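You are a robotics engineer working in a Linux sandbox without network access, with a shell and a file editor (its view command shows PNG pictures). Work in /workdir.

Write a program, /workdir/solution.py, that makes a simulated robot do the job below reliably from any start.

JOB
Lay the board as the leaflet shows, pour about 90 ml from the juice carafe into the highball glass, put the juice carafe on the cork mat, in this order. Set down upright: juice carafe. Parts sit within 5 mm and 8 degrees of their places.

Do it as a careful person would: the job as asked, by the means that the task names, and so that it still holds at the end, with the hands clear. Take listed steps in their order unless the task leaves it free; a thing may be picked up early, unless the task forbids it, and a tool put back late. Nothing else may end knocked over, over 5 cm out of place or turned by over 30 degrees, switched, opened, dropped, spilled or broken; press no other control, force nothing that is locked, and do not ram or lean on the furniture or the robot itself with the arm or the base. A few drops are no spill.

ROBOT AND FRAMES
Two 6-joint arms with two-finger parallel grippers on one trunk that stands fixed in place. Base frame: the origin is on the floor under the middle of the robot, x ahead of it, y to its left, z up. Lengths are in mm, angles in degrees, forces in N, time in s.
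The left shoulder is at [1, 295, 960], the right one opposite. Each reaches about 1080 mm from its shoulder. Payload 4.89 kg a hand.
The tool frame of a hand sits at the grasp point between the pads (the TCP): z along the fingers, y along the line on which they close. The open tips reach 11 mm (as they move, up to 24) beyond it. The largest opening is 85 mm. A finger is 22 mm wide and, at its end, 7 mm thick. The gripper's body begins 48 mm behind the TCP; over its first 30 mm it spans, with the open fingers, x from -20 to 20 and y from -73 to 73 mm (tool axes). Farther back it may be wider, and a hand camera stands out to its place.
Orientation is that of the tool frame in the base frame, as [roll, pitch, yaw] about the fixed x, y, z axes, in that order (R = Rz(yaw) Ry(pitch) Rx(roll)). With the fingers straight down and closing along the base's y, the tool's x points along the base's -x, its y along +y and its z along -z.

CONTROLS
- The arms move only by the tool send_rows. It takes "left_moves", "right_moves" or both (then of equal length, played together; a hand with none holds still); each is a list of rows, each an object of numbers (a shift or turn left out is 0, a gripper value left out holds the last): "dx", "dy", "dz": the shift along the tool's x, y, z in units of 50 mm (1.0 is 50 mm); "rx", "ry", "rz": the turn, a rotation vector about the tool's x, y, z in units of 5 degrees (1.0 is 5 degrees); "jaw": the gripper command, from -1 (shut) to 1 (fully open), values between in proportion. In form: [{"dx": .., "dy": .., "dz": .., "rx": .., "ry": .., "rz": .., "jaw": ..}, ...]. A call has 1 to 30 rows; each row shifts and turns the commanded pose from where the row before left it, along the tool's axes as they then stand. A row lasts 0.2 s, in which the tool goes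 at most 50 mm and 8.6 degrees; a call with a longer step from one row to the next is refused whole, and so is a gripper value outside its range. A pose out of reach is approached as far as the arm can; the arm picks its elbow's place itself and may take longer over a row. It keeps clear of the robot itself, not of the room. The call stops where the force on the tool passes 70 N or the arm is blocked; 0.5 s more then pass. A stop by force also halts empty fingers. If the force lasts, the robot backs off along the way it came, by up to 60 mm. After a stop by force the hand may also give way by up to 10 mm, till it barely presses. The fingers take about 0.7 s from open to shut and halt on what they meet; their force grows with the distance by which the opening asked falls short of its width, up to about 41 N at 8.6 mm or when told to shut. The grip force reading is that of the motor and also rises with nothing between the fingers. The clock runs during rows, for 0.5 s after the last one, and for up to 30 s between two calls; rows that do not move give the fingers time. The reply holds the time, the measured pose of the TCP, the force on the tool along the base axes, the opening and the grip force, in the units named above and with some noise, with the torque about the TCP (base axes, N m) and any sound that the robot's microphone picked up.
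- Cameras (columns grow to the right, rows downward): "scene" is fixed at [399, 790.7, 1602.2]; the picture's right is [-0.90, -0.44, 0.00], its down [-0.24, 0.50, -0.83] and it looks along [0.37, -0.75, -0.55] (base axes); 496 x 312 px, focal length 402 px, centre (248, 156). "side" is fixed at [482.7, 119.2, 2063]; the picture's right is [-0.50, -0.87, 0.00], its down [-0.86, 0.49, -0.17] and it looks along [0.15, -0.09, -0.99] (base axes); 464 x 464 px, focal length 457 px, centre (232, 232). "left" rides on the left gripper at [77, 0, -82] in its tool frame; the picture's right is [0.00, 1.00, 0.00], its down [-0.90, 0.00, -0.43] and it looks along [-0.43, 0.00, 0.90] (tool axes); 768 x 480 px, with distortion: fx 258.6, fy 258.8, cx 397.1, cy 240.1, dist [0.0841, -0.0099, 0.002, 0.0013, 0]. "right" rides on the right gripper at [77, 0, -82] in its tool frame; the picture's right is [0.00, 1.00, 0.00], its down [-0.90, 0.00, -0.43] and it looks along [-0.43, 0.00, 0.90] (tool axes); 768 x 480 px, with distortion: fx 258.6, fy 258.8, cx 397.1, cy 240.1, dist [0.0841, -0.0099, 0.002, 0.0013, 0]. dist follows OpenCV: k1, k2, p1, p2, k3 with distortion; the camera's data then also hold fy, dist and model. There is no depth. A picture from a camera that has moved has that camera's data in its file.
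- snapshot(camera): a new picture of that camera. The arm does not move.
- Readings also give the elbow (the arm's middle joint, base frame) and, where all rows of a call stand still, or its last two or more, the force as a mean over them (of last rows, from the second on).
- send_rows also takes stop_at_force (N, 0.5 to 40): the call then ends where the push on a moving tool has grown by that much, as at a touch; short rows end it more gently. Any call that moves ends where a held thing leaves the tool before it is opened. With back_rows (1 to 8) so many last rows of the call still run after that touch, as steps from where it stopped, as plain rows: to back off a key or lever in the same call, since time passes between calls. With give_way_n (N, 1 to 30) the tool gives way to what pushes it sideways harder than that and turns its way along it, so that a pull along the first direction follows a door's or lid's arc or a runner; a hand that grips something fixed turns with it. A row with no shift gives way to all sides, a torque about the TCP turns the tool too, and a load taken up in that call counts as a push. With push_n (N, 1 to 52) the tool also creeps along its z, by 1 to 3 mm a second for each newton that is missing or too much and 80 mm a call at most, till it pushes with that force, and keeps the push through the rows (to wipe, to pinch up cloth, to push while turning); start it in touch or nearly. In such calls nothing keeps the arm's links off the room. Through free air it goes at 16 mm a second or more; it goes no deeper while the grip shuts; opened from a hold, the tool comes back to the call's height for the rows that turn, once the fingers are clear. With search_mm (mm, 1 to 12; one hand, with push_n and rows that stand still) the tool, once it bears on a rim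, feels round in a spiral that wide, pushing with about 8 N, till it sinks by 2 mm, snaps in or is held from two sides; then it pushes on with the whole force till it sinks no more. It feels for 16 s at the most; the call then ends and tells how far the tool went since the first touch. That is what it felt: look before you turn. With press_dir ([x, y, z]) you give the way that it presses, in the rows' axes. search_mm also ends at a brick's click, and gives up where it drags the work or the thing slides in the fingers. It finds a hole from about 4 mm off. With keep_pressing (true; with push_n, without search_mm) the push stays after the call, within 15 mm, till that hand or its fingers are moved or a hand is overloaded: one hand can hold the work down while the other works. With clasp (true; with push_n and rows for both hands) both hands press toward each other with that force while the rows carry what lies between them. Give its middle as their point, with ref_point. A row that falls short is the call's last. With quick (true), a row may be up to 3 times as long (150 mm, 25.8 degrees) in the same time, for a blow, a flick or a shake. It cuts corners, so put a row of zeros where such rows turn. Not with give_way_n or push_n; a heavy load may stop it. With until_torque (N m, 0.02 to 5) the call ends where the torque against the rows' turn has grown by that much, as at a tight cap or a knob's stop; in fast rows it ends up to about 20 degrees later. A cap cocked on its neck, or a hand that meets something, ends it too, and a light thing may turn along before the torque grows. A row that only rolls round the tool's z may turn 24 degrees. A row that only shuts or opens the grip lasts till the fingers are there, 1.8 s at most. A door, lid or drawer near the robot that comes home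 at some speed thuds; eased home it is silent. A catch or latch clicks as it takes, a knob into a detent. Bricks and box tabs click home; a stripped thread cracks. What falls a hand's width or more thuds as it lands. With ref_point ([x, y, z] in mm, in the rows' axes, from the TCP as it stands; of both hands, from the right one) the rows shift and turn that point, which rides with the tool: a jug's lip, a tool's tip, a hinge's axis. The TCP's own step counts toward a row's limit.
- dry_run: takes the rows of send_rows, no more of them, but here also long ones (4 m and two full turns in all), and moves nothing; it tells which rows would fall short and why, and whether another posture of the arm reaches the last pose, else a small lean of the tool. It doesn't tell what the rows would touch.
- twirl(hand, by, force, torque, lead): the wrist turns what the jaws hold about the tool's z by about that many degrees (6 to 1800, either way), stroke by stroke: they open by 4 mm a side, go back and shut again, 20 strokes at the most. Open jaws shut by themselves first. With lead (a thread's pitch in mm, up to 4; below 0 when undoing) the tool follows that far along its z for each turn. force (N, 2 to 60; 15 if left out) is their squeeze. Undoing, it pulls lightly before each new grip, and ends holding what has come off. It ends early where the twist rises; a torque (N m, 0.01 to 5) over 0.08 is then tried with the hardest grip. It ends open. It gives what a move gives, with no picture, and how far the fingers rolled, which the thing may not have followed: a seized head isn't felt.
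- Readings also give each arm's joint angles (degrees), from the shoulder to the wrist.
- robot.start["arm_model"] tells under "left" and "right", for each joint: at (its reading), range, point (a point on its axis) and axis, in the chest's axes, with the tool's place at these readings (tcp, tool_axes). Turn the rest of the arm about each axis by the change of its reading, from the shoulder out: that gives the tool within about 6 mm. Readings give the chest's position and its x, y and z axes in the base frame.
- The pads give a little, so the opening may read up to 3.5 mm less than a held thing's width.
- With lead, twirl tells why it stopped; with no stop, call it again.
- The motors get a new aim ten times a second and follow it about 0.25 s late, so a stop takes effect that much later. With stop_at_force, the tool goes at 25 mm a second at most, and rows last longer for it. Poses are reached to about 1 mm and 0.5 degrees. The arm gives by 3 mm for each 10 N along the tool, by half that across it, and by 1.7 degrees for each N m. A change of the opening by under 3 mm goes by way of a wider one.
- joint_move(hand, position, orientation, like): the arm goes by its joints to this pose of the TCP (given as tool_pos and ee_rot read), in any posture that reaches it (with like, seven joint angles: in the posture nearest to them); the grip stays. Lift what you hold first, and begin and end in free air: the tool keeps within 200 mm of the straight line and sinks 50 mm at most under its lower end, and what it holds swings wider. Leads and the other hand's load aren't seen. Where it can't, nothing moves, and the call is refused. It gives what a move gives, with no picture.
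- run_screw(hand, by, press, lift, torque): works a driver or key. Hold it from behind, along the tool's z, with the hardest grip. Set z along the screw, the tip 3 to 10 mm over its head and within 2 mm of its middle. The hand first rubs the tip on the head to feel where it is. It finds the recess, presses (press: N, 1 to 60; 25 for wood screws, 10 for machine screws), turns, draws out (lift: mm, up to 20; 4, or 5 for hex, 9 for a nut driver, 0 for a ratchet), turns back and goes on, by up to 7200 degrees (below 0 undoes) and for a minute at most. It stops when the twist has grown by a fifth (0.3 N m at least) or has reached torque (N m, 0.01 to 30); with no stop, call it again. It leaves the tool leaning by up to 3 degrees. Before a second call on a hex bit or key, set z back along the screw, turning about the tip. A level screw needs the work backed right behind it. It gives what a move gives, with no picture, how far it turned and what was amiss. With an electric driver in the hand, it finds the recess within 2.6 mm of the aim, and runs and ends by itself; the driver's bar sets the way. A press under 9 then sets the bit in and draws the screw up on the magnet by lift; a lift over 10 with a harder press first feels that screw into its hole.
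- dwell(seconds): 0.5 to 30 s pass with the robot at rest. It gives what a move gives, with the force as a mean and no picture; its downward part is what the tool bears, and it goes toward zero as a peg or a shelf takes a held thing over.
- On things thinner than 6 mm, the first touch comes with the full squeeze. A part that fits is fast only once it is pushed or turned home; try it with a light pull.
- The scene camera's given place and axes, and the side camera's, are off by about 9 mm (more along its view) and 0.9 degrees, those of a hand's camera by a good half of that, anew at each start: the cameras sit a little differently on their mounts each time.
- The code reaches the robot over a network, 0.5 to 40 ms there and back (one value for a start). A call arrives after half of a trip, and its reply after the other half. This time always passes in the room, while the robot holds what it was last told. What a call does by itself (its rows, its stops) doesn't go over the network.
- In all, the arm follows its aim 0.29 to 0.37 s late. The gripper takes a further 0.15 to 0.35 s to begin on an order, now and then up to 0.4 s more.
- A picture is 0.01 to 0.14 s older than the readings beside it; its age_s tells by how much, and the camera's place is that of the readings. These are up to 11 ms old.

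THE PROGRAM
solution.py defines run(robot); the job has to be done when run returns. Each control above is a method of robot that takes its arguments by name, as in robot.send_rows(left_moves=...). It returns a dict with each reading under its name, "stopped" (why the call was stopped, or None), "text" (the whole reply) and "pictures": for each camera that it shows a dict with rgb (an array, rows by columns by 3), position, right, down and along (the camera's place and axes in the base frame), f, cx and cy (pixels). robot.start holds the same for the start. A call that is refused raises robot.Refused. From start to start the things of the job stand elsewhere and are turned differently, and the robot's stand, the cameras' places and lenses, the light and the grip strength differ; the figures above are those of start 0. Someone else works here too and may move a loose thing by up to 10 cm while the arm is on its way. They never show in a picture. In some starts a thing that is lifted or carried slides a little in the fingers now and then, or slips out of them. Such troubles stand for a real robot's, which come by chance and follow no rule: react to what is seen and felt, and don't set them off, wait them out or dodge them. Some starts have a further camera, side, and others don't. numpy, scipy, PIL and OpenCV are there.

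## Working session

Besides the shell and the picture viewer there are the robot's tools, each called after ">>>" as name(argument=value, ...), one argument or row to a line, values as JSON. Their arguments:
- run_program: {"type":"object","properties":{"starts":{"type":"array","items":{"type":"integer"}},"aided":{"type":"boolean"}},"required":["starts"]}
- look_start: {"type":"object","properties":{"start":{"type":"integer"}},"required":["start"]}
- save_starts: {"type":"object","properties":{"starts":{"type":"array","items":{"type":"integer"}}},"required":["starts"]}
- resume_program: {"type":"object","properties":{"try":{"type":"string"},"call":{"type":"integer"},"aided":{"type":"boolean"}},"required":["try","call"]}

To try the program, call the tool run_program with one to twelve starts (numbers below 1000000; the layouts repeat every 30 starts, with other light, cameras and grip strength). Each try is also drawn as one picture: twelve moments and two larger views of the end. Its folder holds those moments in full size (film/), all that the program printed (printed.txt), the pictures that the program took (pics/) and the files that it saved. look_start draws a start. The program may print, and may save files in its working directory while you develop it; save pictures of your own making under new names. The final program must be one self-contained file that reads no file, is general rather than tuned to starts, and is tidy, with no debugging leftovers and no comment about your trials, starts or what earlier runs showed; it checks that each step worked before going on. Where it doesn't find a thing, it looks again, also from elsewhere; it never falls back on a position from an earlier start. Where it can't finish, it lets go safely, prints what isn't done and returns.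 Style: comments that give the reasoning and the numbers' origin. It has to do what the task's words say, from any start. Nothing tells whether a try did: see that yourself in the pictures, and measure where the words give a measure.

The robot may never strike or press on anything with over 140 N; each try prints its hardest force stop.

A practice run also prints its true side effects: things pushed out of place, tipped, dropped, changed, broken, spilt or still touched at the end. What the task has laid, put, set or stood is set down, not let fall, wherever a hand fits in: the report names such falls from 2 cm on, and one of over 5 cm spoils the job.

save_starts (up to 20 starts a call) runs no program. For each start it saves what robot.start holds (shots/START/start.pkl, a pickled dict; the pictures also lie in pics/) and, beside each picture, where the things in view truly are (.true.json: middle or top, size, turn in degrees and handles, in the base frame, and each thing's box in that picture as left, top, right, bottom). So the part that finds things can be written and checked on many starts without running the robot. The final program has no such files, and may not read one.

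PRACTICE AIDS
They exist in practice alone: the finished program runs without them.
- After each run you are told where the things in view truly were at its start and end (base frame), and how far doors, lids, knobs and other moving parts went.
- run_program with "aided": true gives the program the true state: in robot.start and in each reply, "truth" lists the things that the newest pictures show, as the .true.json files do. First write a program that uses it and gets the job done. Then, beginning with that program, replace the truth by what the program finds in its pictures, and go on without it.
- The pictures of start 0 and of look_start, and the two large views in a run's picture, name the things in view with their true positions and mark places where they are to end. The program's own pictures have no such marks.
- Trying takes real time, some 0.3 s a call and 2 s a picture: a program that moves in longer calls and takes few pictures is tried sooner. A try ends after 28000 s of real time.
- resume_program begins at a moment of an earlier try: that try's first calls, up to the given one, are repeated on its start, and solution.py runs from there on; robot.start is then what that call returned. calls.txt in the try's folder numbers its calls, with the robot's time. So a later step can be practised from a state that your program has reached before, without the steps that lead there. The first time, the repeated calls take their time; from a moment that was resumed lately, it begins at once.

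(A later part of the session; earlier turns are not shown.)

>>> run_program(
  starts=[61,63,64,66,67,73],
  aided=true,
)

```text
start 61: the program ran to its end; ended at 723 s after 373 calls; force stops 0; side effects: spilled 94 ml or g; dr juice is still touched; something was spilt; picture: runs/015_start61/film.png
truly, at the start (base frame, mm): serving board middle [713.0, 92.0, 956.0], turned -102.0 degrees; highball glass middle [542.0, -187.0, 1017.0], turned 90.0 degrees; large ice cube middle [982.0, 288.0, 959.0], turned -131.0 degrees; large ice cube middle [561.0, 357.0, 959.0], turned -172.0 degrees; large ice cube middle [737.0, 260.0, 959.0], turned 86.0 degrees; large ice cube middle [571.0, 270.0, 959.0], turned 127.0 degrees; notched orange wedge middle [851.0, 170.0, 983.0], turned -102.0 degrees; almond ramekin middle [589.0, -398.0, 962.0], turned 164.0 degrees; copper straw middle [865.0, -32.0, 965.0], turned -85.0 degrees; juice carafe middle [741.0, -95.0, 1018.0], turned -41.0 degrees; cork mat top [720.0, -260.0, 950.0], turned -90.0 degrees; rocks glass middle [510.0, 110.0, 1002.0], turned -79.0 degrees
truly, at the end (base frame, mm): serving board middle [713.0, 92.0, 956.0], turned -102.0 degrees; highball glass middle [738.0, 138.0, 1032.0], turned 138.0 degrees; large ice cube middle [738.0, 142.0, 1070.0], turned 180.0 degrees; large ice cube middle [740.0, 136.0, 1014.0], turned -180.0 degrees; large ice cube middle [738.0, 139.0, 1042.0], turned 60.0 degrees; large ice cube middle [737.0, 142.0, 986.0], turned 109.0 degrees; notched orange wedge middle [743.0, 165.0, 1103.0], turned 80.0 degrees; almond ramekin middle [715.0, 30.0, 977.0], turned 63.0 degrees; copper straw middle [679.0, 96.0, 971.0], turned -110.0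 degrees; juice carafe middle [640.0, 171.0, 1066.0], turned 57.0 degrees; cork mat top [720.0, -260.0, 950.0], turned -90.0 degrees; rocks glass middle [510.0, 110.0, 1002.0], turned -79.0 degrees; garnish cup middle [856.0, 194.0, 965.0], turned -102.0 degrees; ice pan middle [790.0, 365.0, 958.0], turned -90.0 degrees; straw rest middle [865.0, -32.0, 955.0], turned -85.0 degrees; drink leaflet middle [1043.0, 7.0, 1078.0], turned -86.0 degrees
[88] Once more: the glass did not show where it had been.
[158] Once more: the glass did not show where it had been.
[222] Once more: the glass did not show where it had been.
[244] Once more: the right arm stopped on its way: stopped in row 8 (right hand): the held thing left the tool; the commanded pose is now the measured one.
[277] Once more: the board did not show where it had been.
[312] Once more: the board did not show where it had been.
[322] Once more: the straw ended -8 mm over its place.
[332] Once more: the straw ended -13 mm over its place.
[357] The carafe does not show well in the fingers.
[361] The carafe does not show well in the fingers.
[364] The carafe does not show well in the fingers.
[370] The carafe does not show well in the fingers.
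real 995 cpu 86 sim 723 calls 374

start 63: the program ran to its end; ended at 811 s after 445 calls; force stops 0; side effects: none; picture: runs/015_start63/film.png
truly, at the start (base frame, mm): serving board middle [714.0, 6.0, 956.0], turned -179.0 degrees; highball glass middle [555.0, -392.0, 1017.0], turned 35.0 degrees; large ice cube middle [967.0, 211.0, 959.0], turned 144.0 degrees; large ice cube middle [748.0, 241.0, 959.0], turned 55.0 degrees; large ice cube middle [740.0, 164.0, 959.0], turned 100.0 degrees; large ice cube middle [655.0, 401.0, 959.0], turned 64.0 degrees; notched orange wedge middle [832.0, 139.0, 983.0], turned -104.0 degrees; almond ramekin middle [888.0, -229.0, 962.0], turned 123.0 degrees; copper straw middle [890.0, 10.0, 965.0], turned -81.0 degrees; juice carafe middle [607.0, -177.0, 1018.0], turned 150.0 degrees; cork mat top [720.0, -260.0, 950.0], turned -90.0 degrees; rocks glass middle [510.0, 110.0, 1002.0], turned -79.0 degrees
truly, at the end (base frame, mm): serving board middle [714.0, 6.0, 956.0], turned -179.0 degrees; highball glass middle [765.0, -10.0, 1032.0], turned 35.0 degrees; large ice cube middle [767.0, -5.0, 1070.0], turned 109.0 degrees; large ice cube middle [772.0, -9.0, 1042.0], turned 34.0 degrees; large ice cube middle [770.0, -9.0, 986.0], turned 80.0 degrees; large ice cube middle [766.0, -4.0, 1014.0], turned 33.0 degrees; notched orange wedge middle [792.0, -8.0, 1103.0], turned -177.0 degrees; almond ramekin middle [653.0, -10.0, 977.0], turned 94.0 degrees; copper straw middle [712.0, 51.0, 964.0], turned 0.0 degrees; juice carafe middle [719.0, -260.0, 1023.0], turned 108.0 degrees; cork mat top [720.0, -260.0, 950.0], turned -90.0 degrees
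[163] Once more: the glass did not show where it had been.
[219] Once more: the board did not show where it had been.
[262] Poured 29 ml.
[284] Poured 19 ml.
[306] Poured 19 ml.
[328] Poured 18 ml.
[350] Poured 48 ml.
[372] Poured 81 ml.
[394] Poured 100 ml.
real 1329 cpu 80 sim 811 calls 446

start 64: the program ran to its end; ended at 803 s after 536 calls; force stops 0; side effects: dr wedge is still touched; picture: runs/015_start64/film.png
truly, at the start (base frame, mm): serving board middle [727.0, 25.0, 956.0], turned -168.0 degrees; highball glass middle [475.0, -174.0, 1017.0], turned 15.0 degrees; large ice cube middle [707.0, 177.0, 959.0], turned -125.0 degrees; large ice cube middle [849.0, 248.0, 959.0], turned 92.0 degrees; large ice cube middle [719.0, 236.0, 959.0], turned -23.0 degrees; large ice cube middle [608.0, 313.0, 959.0], turned -47.0 degrees; notched orange wedge middle [833.0, 159.0, 951.0], turned -111.0 degrees; almond ramekin middle [634.0, -154.0, 962.0], turned -177.0 degrees; copper straw middle [890.0, 30.0, 965.0], turned -90.0 degrees; juice carafe middle [757.0, -122.0, 1018.0], turned 71.0 degrees; cork mat top [720.0, -260.0, 950.0], turned -90.0 degrees; rocks glass middle [510.0, 110.0, 1002.0], turned -79.0 degrees
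truly, at the end (base frame, mm): serving board middle [727.0, 25.0, 956.0], turned -168.0 degrees; highball glass middle [779.0, 20.0, 1032.0], turned -78.0 degrees; large ice cube middle [781.0, 23.0, 1014.0], turned -154.0 degrees; large ice cube middle [780.0, 20.0, 1070.0], turned 117.0 degrees; large ice cube middle [779.0, 21.0, 1042.0], turned -48.0 degrees; large ice cube middle [774.0, 19.0, 986.0], turned -62.0 degrees; notched orange wedge middle [803.0, 25.0, 1148.0], turned -167.0 degrees; almond ramekin middle [634.0, -154.0, 962.0], turned -177.0 degrees; copper straw middle [890.0, 30.0, 965.0], turned -90.0 degrees; juice carafe middle [757.0, -122.0, 1018.0], turned 71.0 degrees; cork mat top [720.0, -260.0, 950.0], turned -90.0 degrees; straw rest middle [890.0, 30.0, 955.0], turned -90.0 degrees; garnish cup middle [789.0, 174.0, 965.0], turned -107.0 degrees; drink leaflet middle [1031.0, 56.0, 1078.0], turned -94.0 degrees; rocks glass middle [510.0, 110.0, 1002.0], turned -79.0 degrees; cork mat middle [720.0, -260.0, 948.0], turned -90.0 degrees
[59] Once more: the board did not show where it had been.
[206] Once more: the wedge ended 12 mm over its place.
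[236] Once more: the wedge ended 12 mm over its place.
[266] Once more: the wedge ended 13 mm over its place.
[296] Once more: the wedge ended 13 mm over its place.
[326] Once more: the wedge ended 13 mm over its place.
[356] Once more: the wedge ended 13 mm over its place.
[386] Once more: the wedge ended 13 mm over its place.
[416] Once more: the wedge ended 12 mm over its place.
[446] Once more: the wedge ended 13 mm over its place.
[476] Once more: the wedge ended 12 mm over its place.
[506] Once more: the wedge ended 13 mm over its place.
real 1061 cpu 77 sim 803 calls 537

start 66: the program ran to its end; ended at 621 s after 323 calls; force stops 0; side effects: none; picture: runs/015_start66/film.png
truly, at the start (base frame, mm): serving board middle [735.0, -77.0, 956.0], turned -79.0 degrees; highball glass middle [477.0, -128.0, 1017.0], turned -147.0 degrees; large ice cube middle [559.0, 273.0, 959.0], turned -145.0 degrees; large ice cube middle [674.0, 145.0, 959.0], turned -3.0 degrees; large ice cube middle [593.0, 210.0, 959.0], turned 128.0 degrees; large ice cube middle [984.0, 274.0, 959.0], turned -133.0 degrees; notched orange wedge middle [894.0, 179.0, 951.0], turned 93.0 degrees; almond ramekin middle [571.0, -259.0, 962.0], turned -180.0 degrees; copper straw middle [861.0, -93.0, 965.0], turned -93.0 degrees; juice carafe middle [582.0, -105.0, 1018.0], turned -63.0 degrees; cork mat top [720.0, -310.0, 950.0], turned -90.0 degrees; rocks glass middle [510.0, 60.0, 1002.0], turned -79.0 degrees
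truly, at the end (base frame, mm): serving board middle [735.0, -77.0, 956.0], turned -79.0 degrees; highball glass middle [742.0, -25.0, 1032.0], turned 164.0 degrees; large ice cube middle [745.0, -24.0, 986.0], turned -138.0 degrees; large ice cube middle [740.0, -22.0, 1042.0], turned -30.0 degrees; large ice cube middle [737.0, -23.0, 1014.0], turned 122.0 degrees; large ice cube middle [740.0, -32.0, 1070.0], turned 178.0 degrees; notched orange wedge middle [891.0, 178.0, 951.0], turned 93.0 degrees; almond ramekin middle [571.0, -259.0, 962.0], turned -180.0 degrees; copper straw middle [861.0, -93.0, 965.0], turned -93.0 degrees; juice carafe middle [582.0, -105.0, 1018.0], turned -63.0 degrees; cork mat top [720.0, -310.0, 950.0], turned -90.0 degrees; garnish cup middle [823.0, 132.0, 965.0], turned -86.0 degrees; ice pan middle [790.0, 315.0, 958.0], turned -90.0 degrees; drink leaflet middle [1033.0, -33.0, 1078.0], turned -88.0 degrees; straw rest middle [861.0, -93.0, 955.0], turned -93.0 degrees; napkin caddy middle [1225.0, 265.0, 886.0], turned -90.0 degrees
[89] The glass does not show well in the fingers.
[127] Once more: the glass did not show where it had been.
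[171] Once more: the glass did not show where it had been.
[233] Once more: the fingers shut to 16 mm, which is not the wedge.
[243] Once more: the fingers shut to 16 mm, which is not the wedge.
[253] Once more: the fingers shut to 16 mm, which is not the wedge.
[263] Once more: the fingers shut to 16 mm, which is not the wedge.
[273] Once more: the fingers shut to 16 mm, which is not the wedge.
[283] Once more: the fingers shut to 17 mm, which is not the wedge.
[293] Once more: the fingers shut to 16 mm, which is not the wedge.
[303] Once more: the fingers shut to 16 mm, which is not the wedge.
[313] Once more: the fingers shut to 16 mm, which is not the wedge.
real 622 cpu 96 sim 622 calls 324

start 67: the program ran to its end; ended at 348 s after 186 calls; force stops 0; side effects: none; picture: runs/015_start67/film.png
truly, at the start (base frame, mm): serving board middle [772.0, -196.0, 956.0], turned -90.0 degrees; highball glass middle [508.0, -516.0, 1017.0], turned -80.0 degrees; large ice cube middle [626.0, 42.0, 959.0], turned -49.0 degrees; large ice cube middle [735.0, 72.0, 959.0], turned -158.0 degrees; large ice cube middle [841.0, 94.0, 959.0], turned -75.0 degrees; large ice cube middle [498.0, -219.0, 959.0], turned 157.0 degrees; notched orange wedge middle [818.0, 3.0, 983.0], turned -60.0 degrees; almond ramekin middle [873.0, -417.0, 962.0], turned 6.0 degrees; copper straw middle [882.0, -117.0, 965.0], turned -98.0 degrees; juice carafe middle [574.0, -306.0, 1018.0], turned 151.0 degrees; cork mat top [720.0, -410.0, 950.0], turned -90.0 degrees; rocks glass middle [510.0, -40.0, 1002.0], turned -79.0 degrees
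truly, at the end (base frame, mm): serving board middle [772.0, -196.0, 956.0], turned -90.0 degrees; highball glass middle [790.0, -145.0, 1032.0], turned -156.0 degrees; large ice cube middle [788.0, -148.0, 986.0], turned 61.0 degrees; large ice cube middle [791.0, -143.0, 1014.0], turned 166.0 degrees; large ice cube middle [789.0, -142.0, 1042.0], turned -45.0 degrees; large ice cube middle [498.0, -219.0, 959.0], turned 157.0 degrees; notched orange wedge middle [818.0, 3.0, 983.0], turned -60.0 degrees; almond ramekin middle [873.0, -417.0, 962.0], turned 6.0 degrees; copper straw middle [601.0, 217.0, 949.0], turned -90.0 degrees; juice carafe middle [574.0, -306.0, 1018.0], turned 151.0 degrees; cork mat top [720.0, -410.0, 950.0], turned -90.0 degrees; straw rest middle [882.0, -117.0, 955.0], turned -98.0 degrees; garnish cup middle [805.0, 25.0, 965.0], turned -60.0 degrees; drink leaflet middle [1019.0, -77.0, 1078.0], turned -91.0 degrees; rocks glass middle [510.0, -40.0, 1002.0], turned -79.0 degrees; cork mat middle [720.0, -410.0, 948.0], turned -90.0 degrees
[92] Once more: the cube did not show where it had been.
[114] Once more: the glass did not show where it had been.
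[135] Once more: the glass did not show where it had been.
[177] Once more: no grip takes the cube to its place.
[178] Once more: no grip takes the cube to its place.
[179] Once more: no grip takes the cube to its place.
[180] Once more: no grip takes the cube to its place.
[181] Once more: no grip takes the cube to its place.
[182] Once more: no grip takes the cube to its place.
[183] Once more: no grip takes the cube to its place.
[184] Once more: no grip takes the cube to its place.
[185] Once more: no grip takes the cube to its place.
real 439 cpu 75 sim 348 calls 187

start 73: the program ran to its end; ended at 2621 s after 1248 calls; force stops 0; side effects: none; picture: runs/015_start73/film.png
truly, at the start (base frame, mm): serving board middle [723.0, 106.0, 956.0], turned -177.0 degrees; highball glass middle [607.0, -81.0, 1017.0], turned -56.0 degrees; large ice cube middle [673.0, 273.0, 959.0], turned 29.0 degrees; large ice cube middle [914.0, 476.0, 963.0], turned -25.0 degrees; large ice cube middle [611.0, 215.0, 959.0], turned 62.0 degrees; large ice cube middle [654.0, 488.0, 959.0], turned 0.0 degrees; notched orange wedge middle [815.0, 224.0, 960.0], turned 49.0 degrees; almond ramekin middle [469.0, -111.0, 962.0], turned -3.0 degrees; copper straw middle [903.0, 182.0, 965.0], turned -82.0 degrees; juice carafe middle [887.0, -117.0, 1018.0], turned -119.0 degrees; cork mat top [720.0, -160.0, 950.0], turned -90.0 degrees; rocks glass middle [510.0, 210.0, 1002.0], turned -79.0 degrees
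truly, at the end (base frame, mm): serving board middle [723.0, 106.0, 956.0], turned -177.0 degrees; highball glass middle [773.0, 92.0, 1032.0], turned -97.0 degrees; large ice cube middle [771.0, 99.0, 1014.0], turned 34.0 degrees; large ice cube middle [777.0, 87.0, 1070.0], turned -58.0 degrees; large ice cube middle [773.0, 85.0, 986.0], turned 92.0 degrees; large ice cube middle [772.0, 87.0, 1042.0], turned 25.0 degrees; notched orange wedge middle [800.0, 94.0, 1103.0], turned -177.0 degrees; almond ramekin middle [662.0, 87.0, 977.0], turned -28.0 degrees; copper straw middle [720.0, 153.0, 964.0], turned 4.0 degrees; juice carafe middle [887.0, -117.0, 1018.0], turned -119.0 degrees; cork mat top [720.0, -160.0, 950.0], turned -90.0 degrees; cork mat middle [720.0, -160.0, 948.0], turned -90.0 degrees; rocks glass middle [510.0, 210.0, 1002.0], turned -79.0 degrees
[101] Once more: the glass did not show where it had been.
[134] Once more: the glass did not show where it had been.
[159] Once more: the cube did not show where it had been.
[239] Once more: the ramekin did not show where it had been.
[296] Once more: the fingers met something on their way round the straw.
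[415] Once more: the straw was not found.
[534] Once more: the straw was not found.
[653] Once more: the straw was not found.
[772] Once more: the straw was not found.
[891] Once more: the straw was not found.
[1010] Once more: the straw was not found.
[1129] Once more: the straw was not found.
real 2721 cpu 459 sim 2621 calls 1249
```

```bash
cd /workdir && wc -l dev/parts/* dev/*.py dev/build.sh && cat dev/build.sh && cat dev/parts/1_geometry* dev/parts/2_things*
```

```text
   216 dev/parts/1_geometry.py
    87 dev/parts/2_things.py
   271 dev/parts/3_cameras.py
   315 dev/parts/4_finding.py
   227 dev/parts/5_motion.py
   179 dev/parts/6_eyes.py
   192 dev/parts/7_planning.py
   413 dev/parts/8_job.py
    67 dev/base0.py
     6 dev/e1.py
     9 dev/ed.py
    21 dev/fake.py
    20 dev/inhand.py
    10 dev/layouts.py
    16 dev/leaf.py
    85 dev/lib.py
    41 dev/logtail.py
    13 dev/mont.py
    15 dev/prune.py
     8 dev/showlog.py
    15 dev/t_close.py
    22 dev/t_find.py
    34 dev/t_plan.py
    31 dev/t_prof.py
     5 dev/t_survey.py
    16 dev/t_track.py
    20 dev/t_why.py
    21 dev/trace.py
    13 dev/truth.py
    73 dev/vis0.py
     4 dev/build.sh
  2465 total
#!/bin/sh
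cd /workdir
if [ "$1" = final ]; then cat dev/parts/*.py > solution.py; else cat dev/parts/*.py $@ dev/logtail.py > solution.py; fi
python3 -m py_compile solution.py && wc -l solution.py
"""Lay the serving board as the leaflet shows, pour 90 ml of juice, put the carafe on the mat.

The leaflet's steps: the highball glass into the larger recess, four ice cubes into the glass,
the orange wedge onto the rim (pointing at the board's nearer end), the almond ramekin into the
smaller recess, the straw into the groove.

The hand cameras are calibrated on the veins of the marble, and every thing is found by fitting
its known shape to their pictures. Each grip is chosen among many for reach and clearance, the
thing and its place are looked at again just before they are touched, and each step is checked.
Lengths are in mm, angles in degrees, forces in N; a pose is a 4 x 4 matrix in the base frame.
"""
from collections import Counter, namedtuple
from copy import copy
from functools import cached_property, lru_cache
from itertools import combinations, product

import cv2
import numpy as np
from scipy.optimize import least_squares
from scipy.spatial import ConvexHull
from scipy.spatial.transform import Rotation

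HANDS = ("left", "right")
UP = np.array([0.0, 0.0, 1.0])
CUBES, POUR_ML = 4, 90.0

# The furniture and the things, as measured in calibrated close-ups and by touch.
COUNTER = 945.0                  # height of the counter's top
WORK_RADIUS = 580.0              # the counter is searched this far around the board
BOARD = (240.0, 130.0, 22.0)
SEAT = 15.0                      # floors of the recesses and the groove, over the counter
GLASS_SEAT, GLASS_SEAT_R = (-50.0, 16.0), 31.4      # in the board's frame
RAMEKIN_SEAT, RAMEKIN_SEAT_R = (62.0, 16.0), 27.8
GROOVE, GROOVE_SIZE = (0.0, -46.0), (187.0, 12.0)
MAT = (100.0, 100.0, 5.0)
PAN, PAN_FLOOR = (150.0, 150.0, 26.0), 4.0
REST = (120.0, 28.0, 21.0)
STRAW_LENGTH, STRAW_R, STRAW_ON_REST = 180.0, 4.0, 20.0
CUBE = 28.0
WEDGE = (58.0, 23.0, 31.0)       # along its straight edge, across the peel, edge to peel
WEDGE_LYING = 69.0               # its roll when it lies on a cut face
NOTCH = 17.5                     # how deep a rim goes into the wedge
SPOUT = 36.0                     # the carafe's lip, from its axis
CARAFE_BORE = 27.0               # its inner radius
LEAFLET, LEAFLET_LEAN = (420.0, 306.0), 30.0
ROUND = {                        # outer radius and height of what is round
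    "glass": (29.5, 145.0), "carafe": (29.0, 145.0), "ramekin": (26.0, 34.0),
    "cup": (27.0, 40.0), "tumbler": (44.5, 115.0),
}


class Failed(Exception):
    """A step did not work; the message says what was seen or felt."""


# ---------------------------------------------------------------- poses

def shift(x=0.0, y=0.0, z=0.0):
    pose = np.eye(4)
    pose[:3, 3] = x, y, z
    return pose


def spin(vector):
    """The turn about a rotation vector."""
    pose = np.eye(4)
    pose[:3, :3] = cv2.Rodrigues(np.radians(np.asarray(vector, float)))[0]
    return pose


def turn(axis, angle):
    return spin(angle * np.eye(3)["xyz".index(axis)])


def placed(x, y, z, yaw=0.0):
    return shift(x, y, z) @ turn("z", yaw)


def raised(pose, height):
    return shift(z=height) @ pose


def apply(pose, points):
    return np.asarray(points, float) @ pose[:3, :3].T + pose[:3, 3]


def between(a, b):
    """Pose b in the frame of pose a."""
    return np.linalg.inv(a) @ b


def turn_of(pose):
    return Rotation.from_matrix(pose[:3, :3]).as_rotvec(degrees=True)


def yaw_of(pose):
    return np.degrees(np.arctan2(pose[1, 0], pose[0, 0]))


def wrapped(angle, period=360.0):
    return (angle + period / 2) % period - period / 2


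def length(vectors):
    return np.linalg.norm(vectors, axis=-1)


def apart(a, b):
    """Level distance between two poses."""
    return length(a[:2, 3] - b[:2, 3])


def sin(angle):
    return np.sin(np.radians(angle))


def cos(angle):
    return np.cos(np.radians(angle))


DOWN = np.diag([-1.0, 1.0, -1.0, 1.0])      # fingers down, closing along y, camera toward -x


def leaning(lean, yaw):
    """The tool turned by yaw, its fingers then swung toward the level vector lean."""
    return spin([lean[1], -lean[0], 0.0]) @ turn("z", yaw) @ DOWN


def lean_and_yaw(pose):
    level = pose[:2, 2]
    lean = level / max(length(level), 1e-9) * np.degrees(np.arctan2(length(level), -pose[2, 2]))
    return lean, yaw_of(spin([-lean[1], lean[0], 0.0]) @ pose @ DOWN)


# ---------------------------------------------------------------- the robot's shape

# From robot.start["arm_model"], turned back to all joints at zero.
UPPER_ARM, FOREARM, WRIST_SIDE, WRIST_LINK, TOOL_LENGTH = 425.0, 392.0, 134.0, 100.0, 242.0
# The joints' ranges, cut where the arm nears a stretched elbow or a straight wrist.
JOINT_LOW = np.array([-120.0, -50.0, 7.0, -60.0, 18.0, -171.0])
JOINT_HIGH = np.array([120.0, 100.0, 152.0, 200.0, 162.0, 171.0])
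REACH = 1040.0                   # on the counter, from the first joint's axis
WIDE_OPEN = 85.0
PAD_HALF = 11.0


def solve_arm(base, poses):
    """Joint angles (elbow up) for tool poses, and balls (x, y, z, radius) that cover the links.

    A pose beyond reach comes out with the elbow at 0, which is out of range."""
    side = np.sign(base[1])
    wrist = poses[:, :3, 3] - TOOL_LENGTH * poses[:, :3, 2] - base
    out = np.sqrt(np.maximum(wrist[:, 0] ** 2 + wrist[:, 1] ** 2 - WRIST_SIDE ** 2, 1.0))
    heading = np.arctan2(wrist[:, 1], wrist[:, 0]) + np.arctan2(side * WRIST_SIDE, out)
    ahead = np.stack([np.cos(heading), np.sin(heading), 0 * out], 1)
    left = np.cross(UP, ahead)
    in_plane = np.stack([ahead, left, UP + 0 * left], 1) @ poses[:, :3, :3]
    x, z = in_plane[:, :, 0].T, in_plane[:, :, 2].T
    bend = np.arccos(np.clip(-side * z[1], -1, 1))
    pitch = np.arctan2(-z[0], -z[2])
    c, s = np.cos(pitch), np.sin(pitch)
    roll = np.arctan2(np.cos(bend) * (s * x[0] + c * x[2]) - side * np.sin(bend) * x[1],
                      s * x[2] - c * x[0])
    far, high = out - WRIST_LINK * c, wrist[:, 2] + WRIST_LINK * s
    elbow = np.arccos(np.clip((far ** 2 + high ** 2 - UPPER_ARM ** 2 - FOREARM ** 2)
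                              / (2 * UPPER_ARM * FOREARM), -1, 1))
    shoulder = np.arctan2(far, high) - np.arctan2(FOREARM * np.sin(elbow),
                                                  UPPER_ARM + FOREARM * np.cos(elbow))
    joints = np.degrees(np.stack([-side * heading, shoulder, elbow,
                                  shoulder + elbow - pitch, bend, roll], 1))

    def point(forward, inward, up):
        return base + forward[:, None] * ahead - side * inward * left + up[:, None] * UP

    ef, eh = UPPER_ARM * np.sin(shoulder), UPPER_ARM * np.cos(shoulder)
    balls = [(point(k * ef, 138, k * eh), 62) for k in (0.6, 0.8, 1.0)]
    balls += [(point(ef + k * (far - ef), 7, eh + k * (high - eh)), 62 if k < 0.3 else 46)
              for k in np.linspace(0, 1, 9)]
    balls += [(point(far, inward, high), 48) for inward in (-15, 50, 95, WRIST_SIDE)]
    balls += [(point(far + k * c, WRIST_SIDE, high - k * s), 48) for k in (-20, 50)]
    return joints, np.stack([np.c_[p, np.full(len(p), r)] for p, r in balls], 1)


def in_range(joints):
    return np.all((joints > JOINT_LOW) & (joints < JOINT_HIGH), -1)


def tip_reach(opening):
    """How far the fingertips stand beyond the TCP: they swing on links 57 mm long."""
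    return np.sqrt(57.15 ** 2 - (opening / 2 - 5.5) ** 2) - 32.55


@lru_cache(maxsize=None)
def hand_balls(opening):
    """Balls (x, y, z, radius) in the tool frame: bare points on the fingers, coarser behind."""
    tip, pad = tip_reach(opening), opening / 2
    finger = [(x, pad + y, tip - z, 0) for x, y, z in
              product((-PAD_HALF, -4, 4, PAD_HALF), (0, 7.5), (0,))]
    finger += [(x, pad + y, tip - z, 0) for x, y, z in
               product((-PAD_HALF, PAD_HALF), (0, 7.5), (9, 18, 27, 36))]
    finger += [(x, pad + 14, tip - z, 0) for x, z in product((-7, 0, 7), (5, 15, 25, 35))]
    for x in (-8, 8):
        finger.append((x, pad + 12, tip - 48, 11))
        finger += [(x, pad + 21 + k * (40 - 0.85 * pad - 5), tip - 52 - k * (tip + 24), 13)
                   for k in (0, 0.33, 0.67, 1)]
    finger += [(0, 20, -68, 20), (0, 35, -90, 22)]
    body = [(0, 0, -68, 20), (82, 0, -96, 23), (55, 0, -112, 12), (-36, 0, -98, 25)]
    body += [(0, 0, -z, 43) for z in (120, 150, 180, 210, 240, 265)]
    return np.vstack([finger, np.array(finger) * [1, -1, 1, 1], body])


def carried(poses, balls):
    """Balls given in the tool frame, at each of the poses."""
    centres = balls[:, :3] @ poses[:, :3, :3].transpose(0, 2, 1) + poses[:, None, :3, 3]
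    return np.concatenate([centres, np.broadcast_to(balls[:, 3:], centres.shape[:2] + (1,))], 2)



# ---------------------------------------------------------------- the things' shapes
# A thing's frame sits under its middle, x along its length (the carafe's: toward the spout).
# The straw's sits at its centre, the wedge's on its straight edge with z toward the peel,
# and the leaflet's under its front edge with x pointing to its back.

def ring(radius, z, count=48, centre=(0.0, 0.0)):
    around = np.arange(count) * 360.0 / count
    return np.c_[radius * cos(around) + centre[0], radius * sin(around) + centre[1], z + 0 * around]


def corners(size):
    return np.array(list(product((-0.5, 0.5), (-0.5, 0.5), (0.0, 1.0)))) * size


def block(size, frame=np.eye(4)):
    """A function that gives the distance from a box standing on the frame's origin."""
    into, half = np.linalg.inv(frame @ shift(z=size[2] / 2)), np.array(size) / 2
    return lambda points: length(np.maximum(np.abs(apply(into, points)) - half, 0))


def tube(radius, height, wall=2.0):
    """A function that gives the distance from an upright tube."""
    return lambda points: np.hypot(
        np.maximum(np.abs(length(points[..., :2]) - radius + wall / 2) - wall / 2, 0),
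        np.maximum(points[..., 2] - height, 0))


BLOCKS = {                       # what is made of boxes: the size and the frame of each
    "board": [(BOARD, shift())], "mat": [(MAT, shift())], "cube": [([CUBE] * 3, shift())],
    "rest": [((*REST[:2], 8.0), shift())] + [((12.0, *REST[1:]), shift(x)) for x in (-50, 50)],
    "pan": [((5.0, *PAN[1:]), turn("z", a) @ shift(PAN[0] / 2 - 2.5)) for a in range(0, 360, 90)],
    "leaflet": [((60.0, *LEAFLET), turn("y", LEAFLET_LEAN) @ shift(30.0)),
                ((130.0, LEAFLET[0], 110.0), shift(130.0))],
}
PARTS = {                        # the convex pieces of each thing, as points on their surface
    "wedge": [np.array([(WEDGE[0] / 2 * cos(a), WEDGE[2] * sin(a) * cos(b), WEDGE[2] * sin(a) * sin(b))
                        for a in range(0, 181, 12)
                        for b in np.linspace(WEDGE_LYING, 180 - WEDGE_LYING, 4)])],
    "straw": [np.vstack([ring(STRAW_R, x, 6)[:, ::-1]
                         for x in np.linspace(-0.5, 0.5, 11) * STRAW_LENGTH])],
    **{kind: [np.vstack([ring(radius, z, 16) for z in np.linspace(0, height, 2 + int(height // 30))])]
       for kind, (radius, height) in ROUND.items()},
    **{kind: [apply(frame, corners(size)) for size, frame in boxes] for kind, boxes in BLOCKS.items()},
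}
SURFACE = {kind: np.vstack(parts) for kind, parts in PARTS.items()}
FACES = {kind: [np.unique(ConvexHull(part).equations.round(4), axis=0) for part in parts]
         for kind, parts in PARTS.items()}
SOLIDS = {
    "wedge": [block(WEDGE)],
    "straw": [block((STRAW_LENGTH, 2 * STRAW_R, 2 * STRAW_R), shift(z=-STRAW_R))],
    **{kind: [tube(*size)] for kind, size in ROUND.items()},
    **{kind: [block(*box) for box in boxes] for kind, boxes in BLOCKS.items()},
}


class Thing:
    """A thing as last seen; while it is held, in_hand is its pose in the tool frame."""

    def __init__(self, kind, pose, in_hand=None):
        self.kind, self.pose, self.in_hand = kind, pose, in_hand
        self.just_found = False

    def surface(self):
        return apply(self.pose, SURFACE[self.kind])

    def local(self, points):
        return apply(np.linalg.inv(self.pose), points)

    def distance(self, points):
        return np.min([solid(self.local(points)) for solid in SOLIDS[self.kind]], 0)

    def hides(self, points, eye, beyond=0.0):
        """Whether it is in the line from the eye to each point, or within that much beyond."""
        eye, hidden = self.local(eye), np.zeros(len(points), bool)
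        far = length(self.local(points) - eye)
        ways = (self.local(points) - eye) / far[:, None]
        for part, faces in zip(PARTS[self.kind], FACES[self.kind]):
            middle = part.mean(0) - eye
            close = middle @ middle - (ways @ middle) ** 2 < (length(part - part.mean(0)).max() + 4) ** 2
            closing = ways[close] @ faces[:, :3].T + 1e-9
            at = (2.0 - faces[:, :3] @ eye - faces[:, 3]) / closing      # each face, 2 mm farther out
            enters = np.where(closing < 0, at, 0).max(1)
            leaves = np.where(closing > 0, at, np.inf).min(1)
            hidden[close] |= enters < np.minimum(leaves, far[close] + beyond)
        return hidden
```

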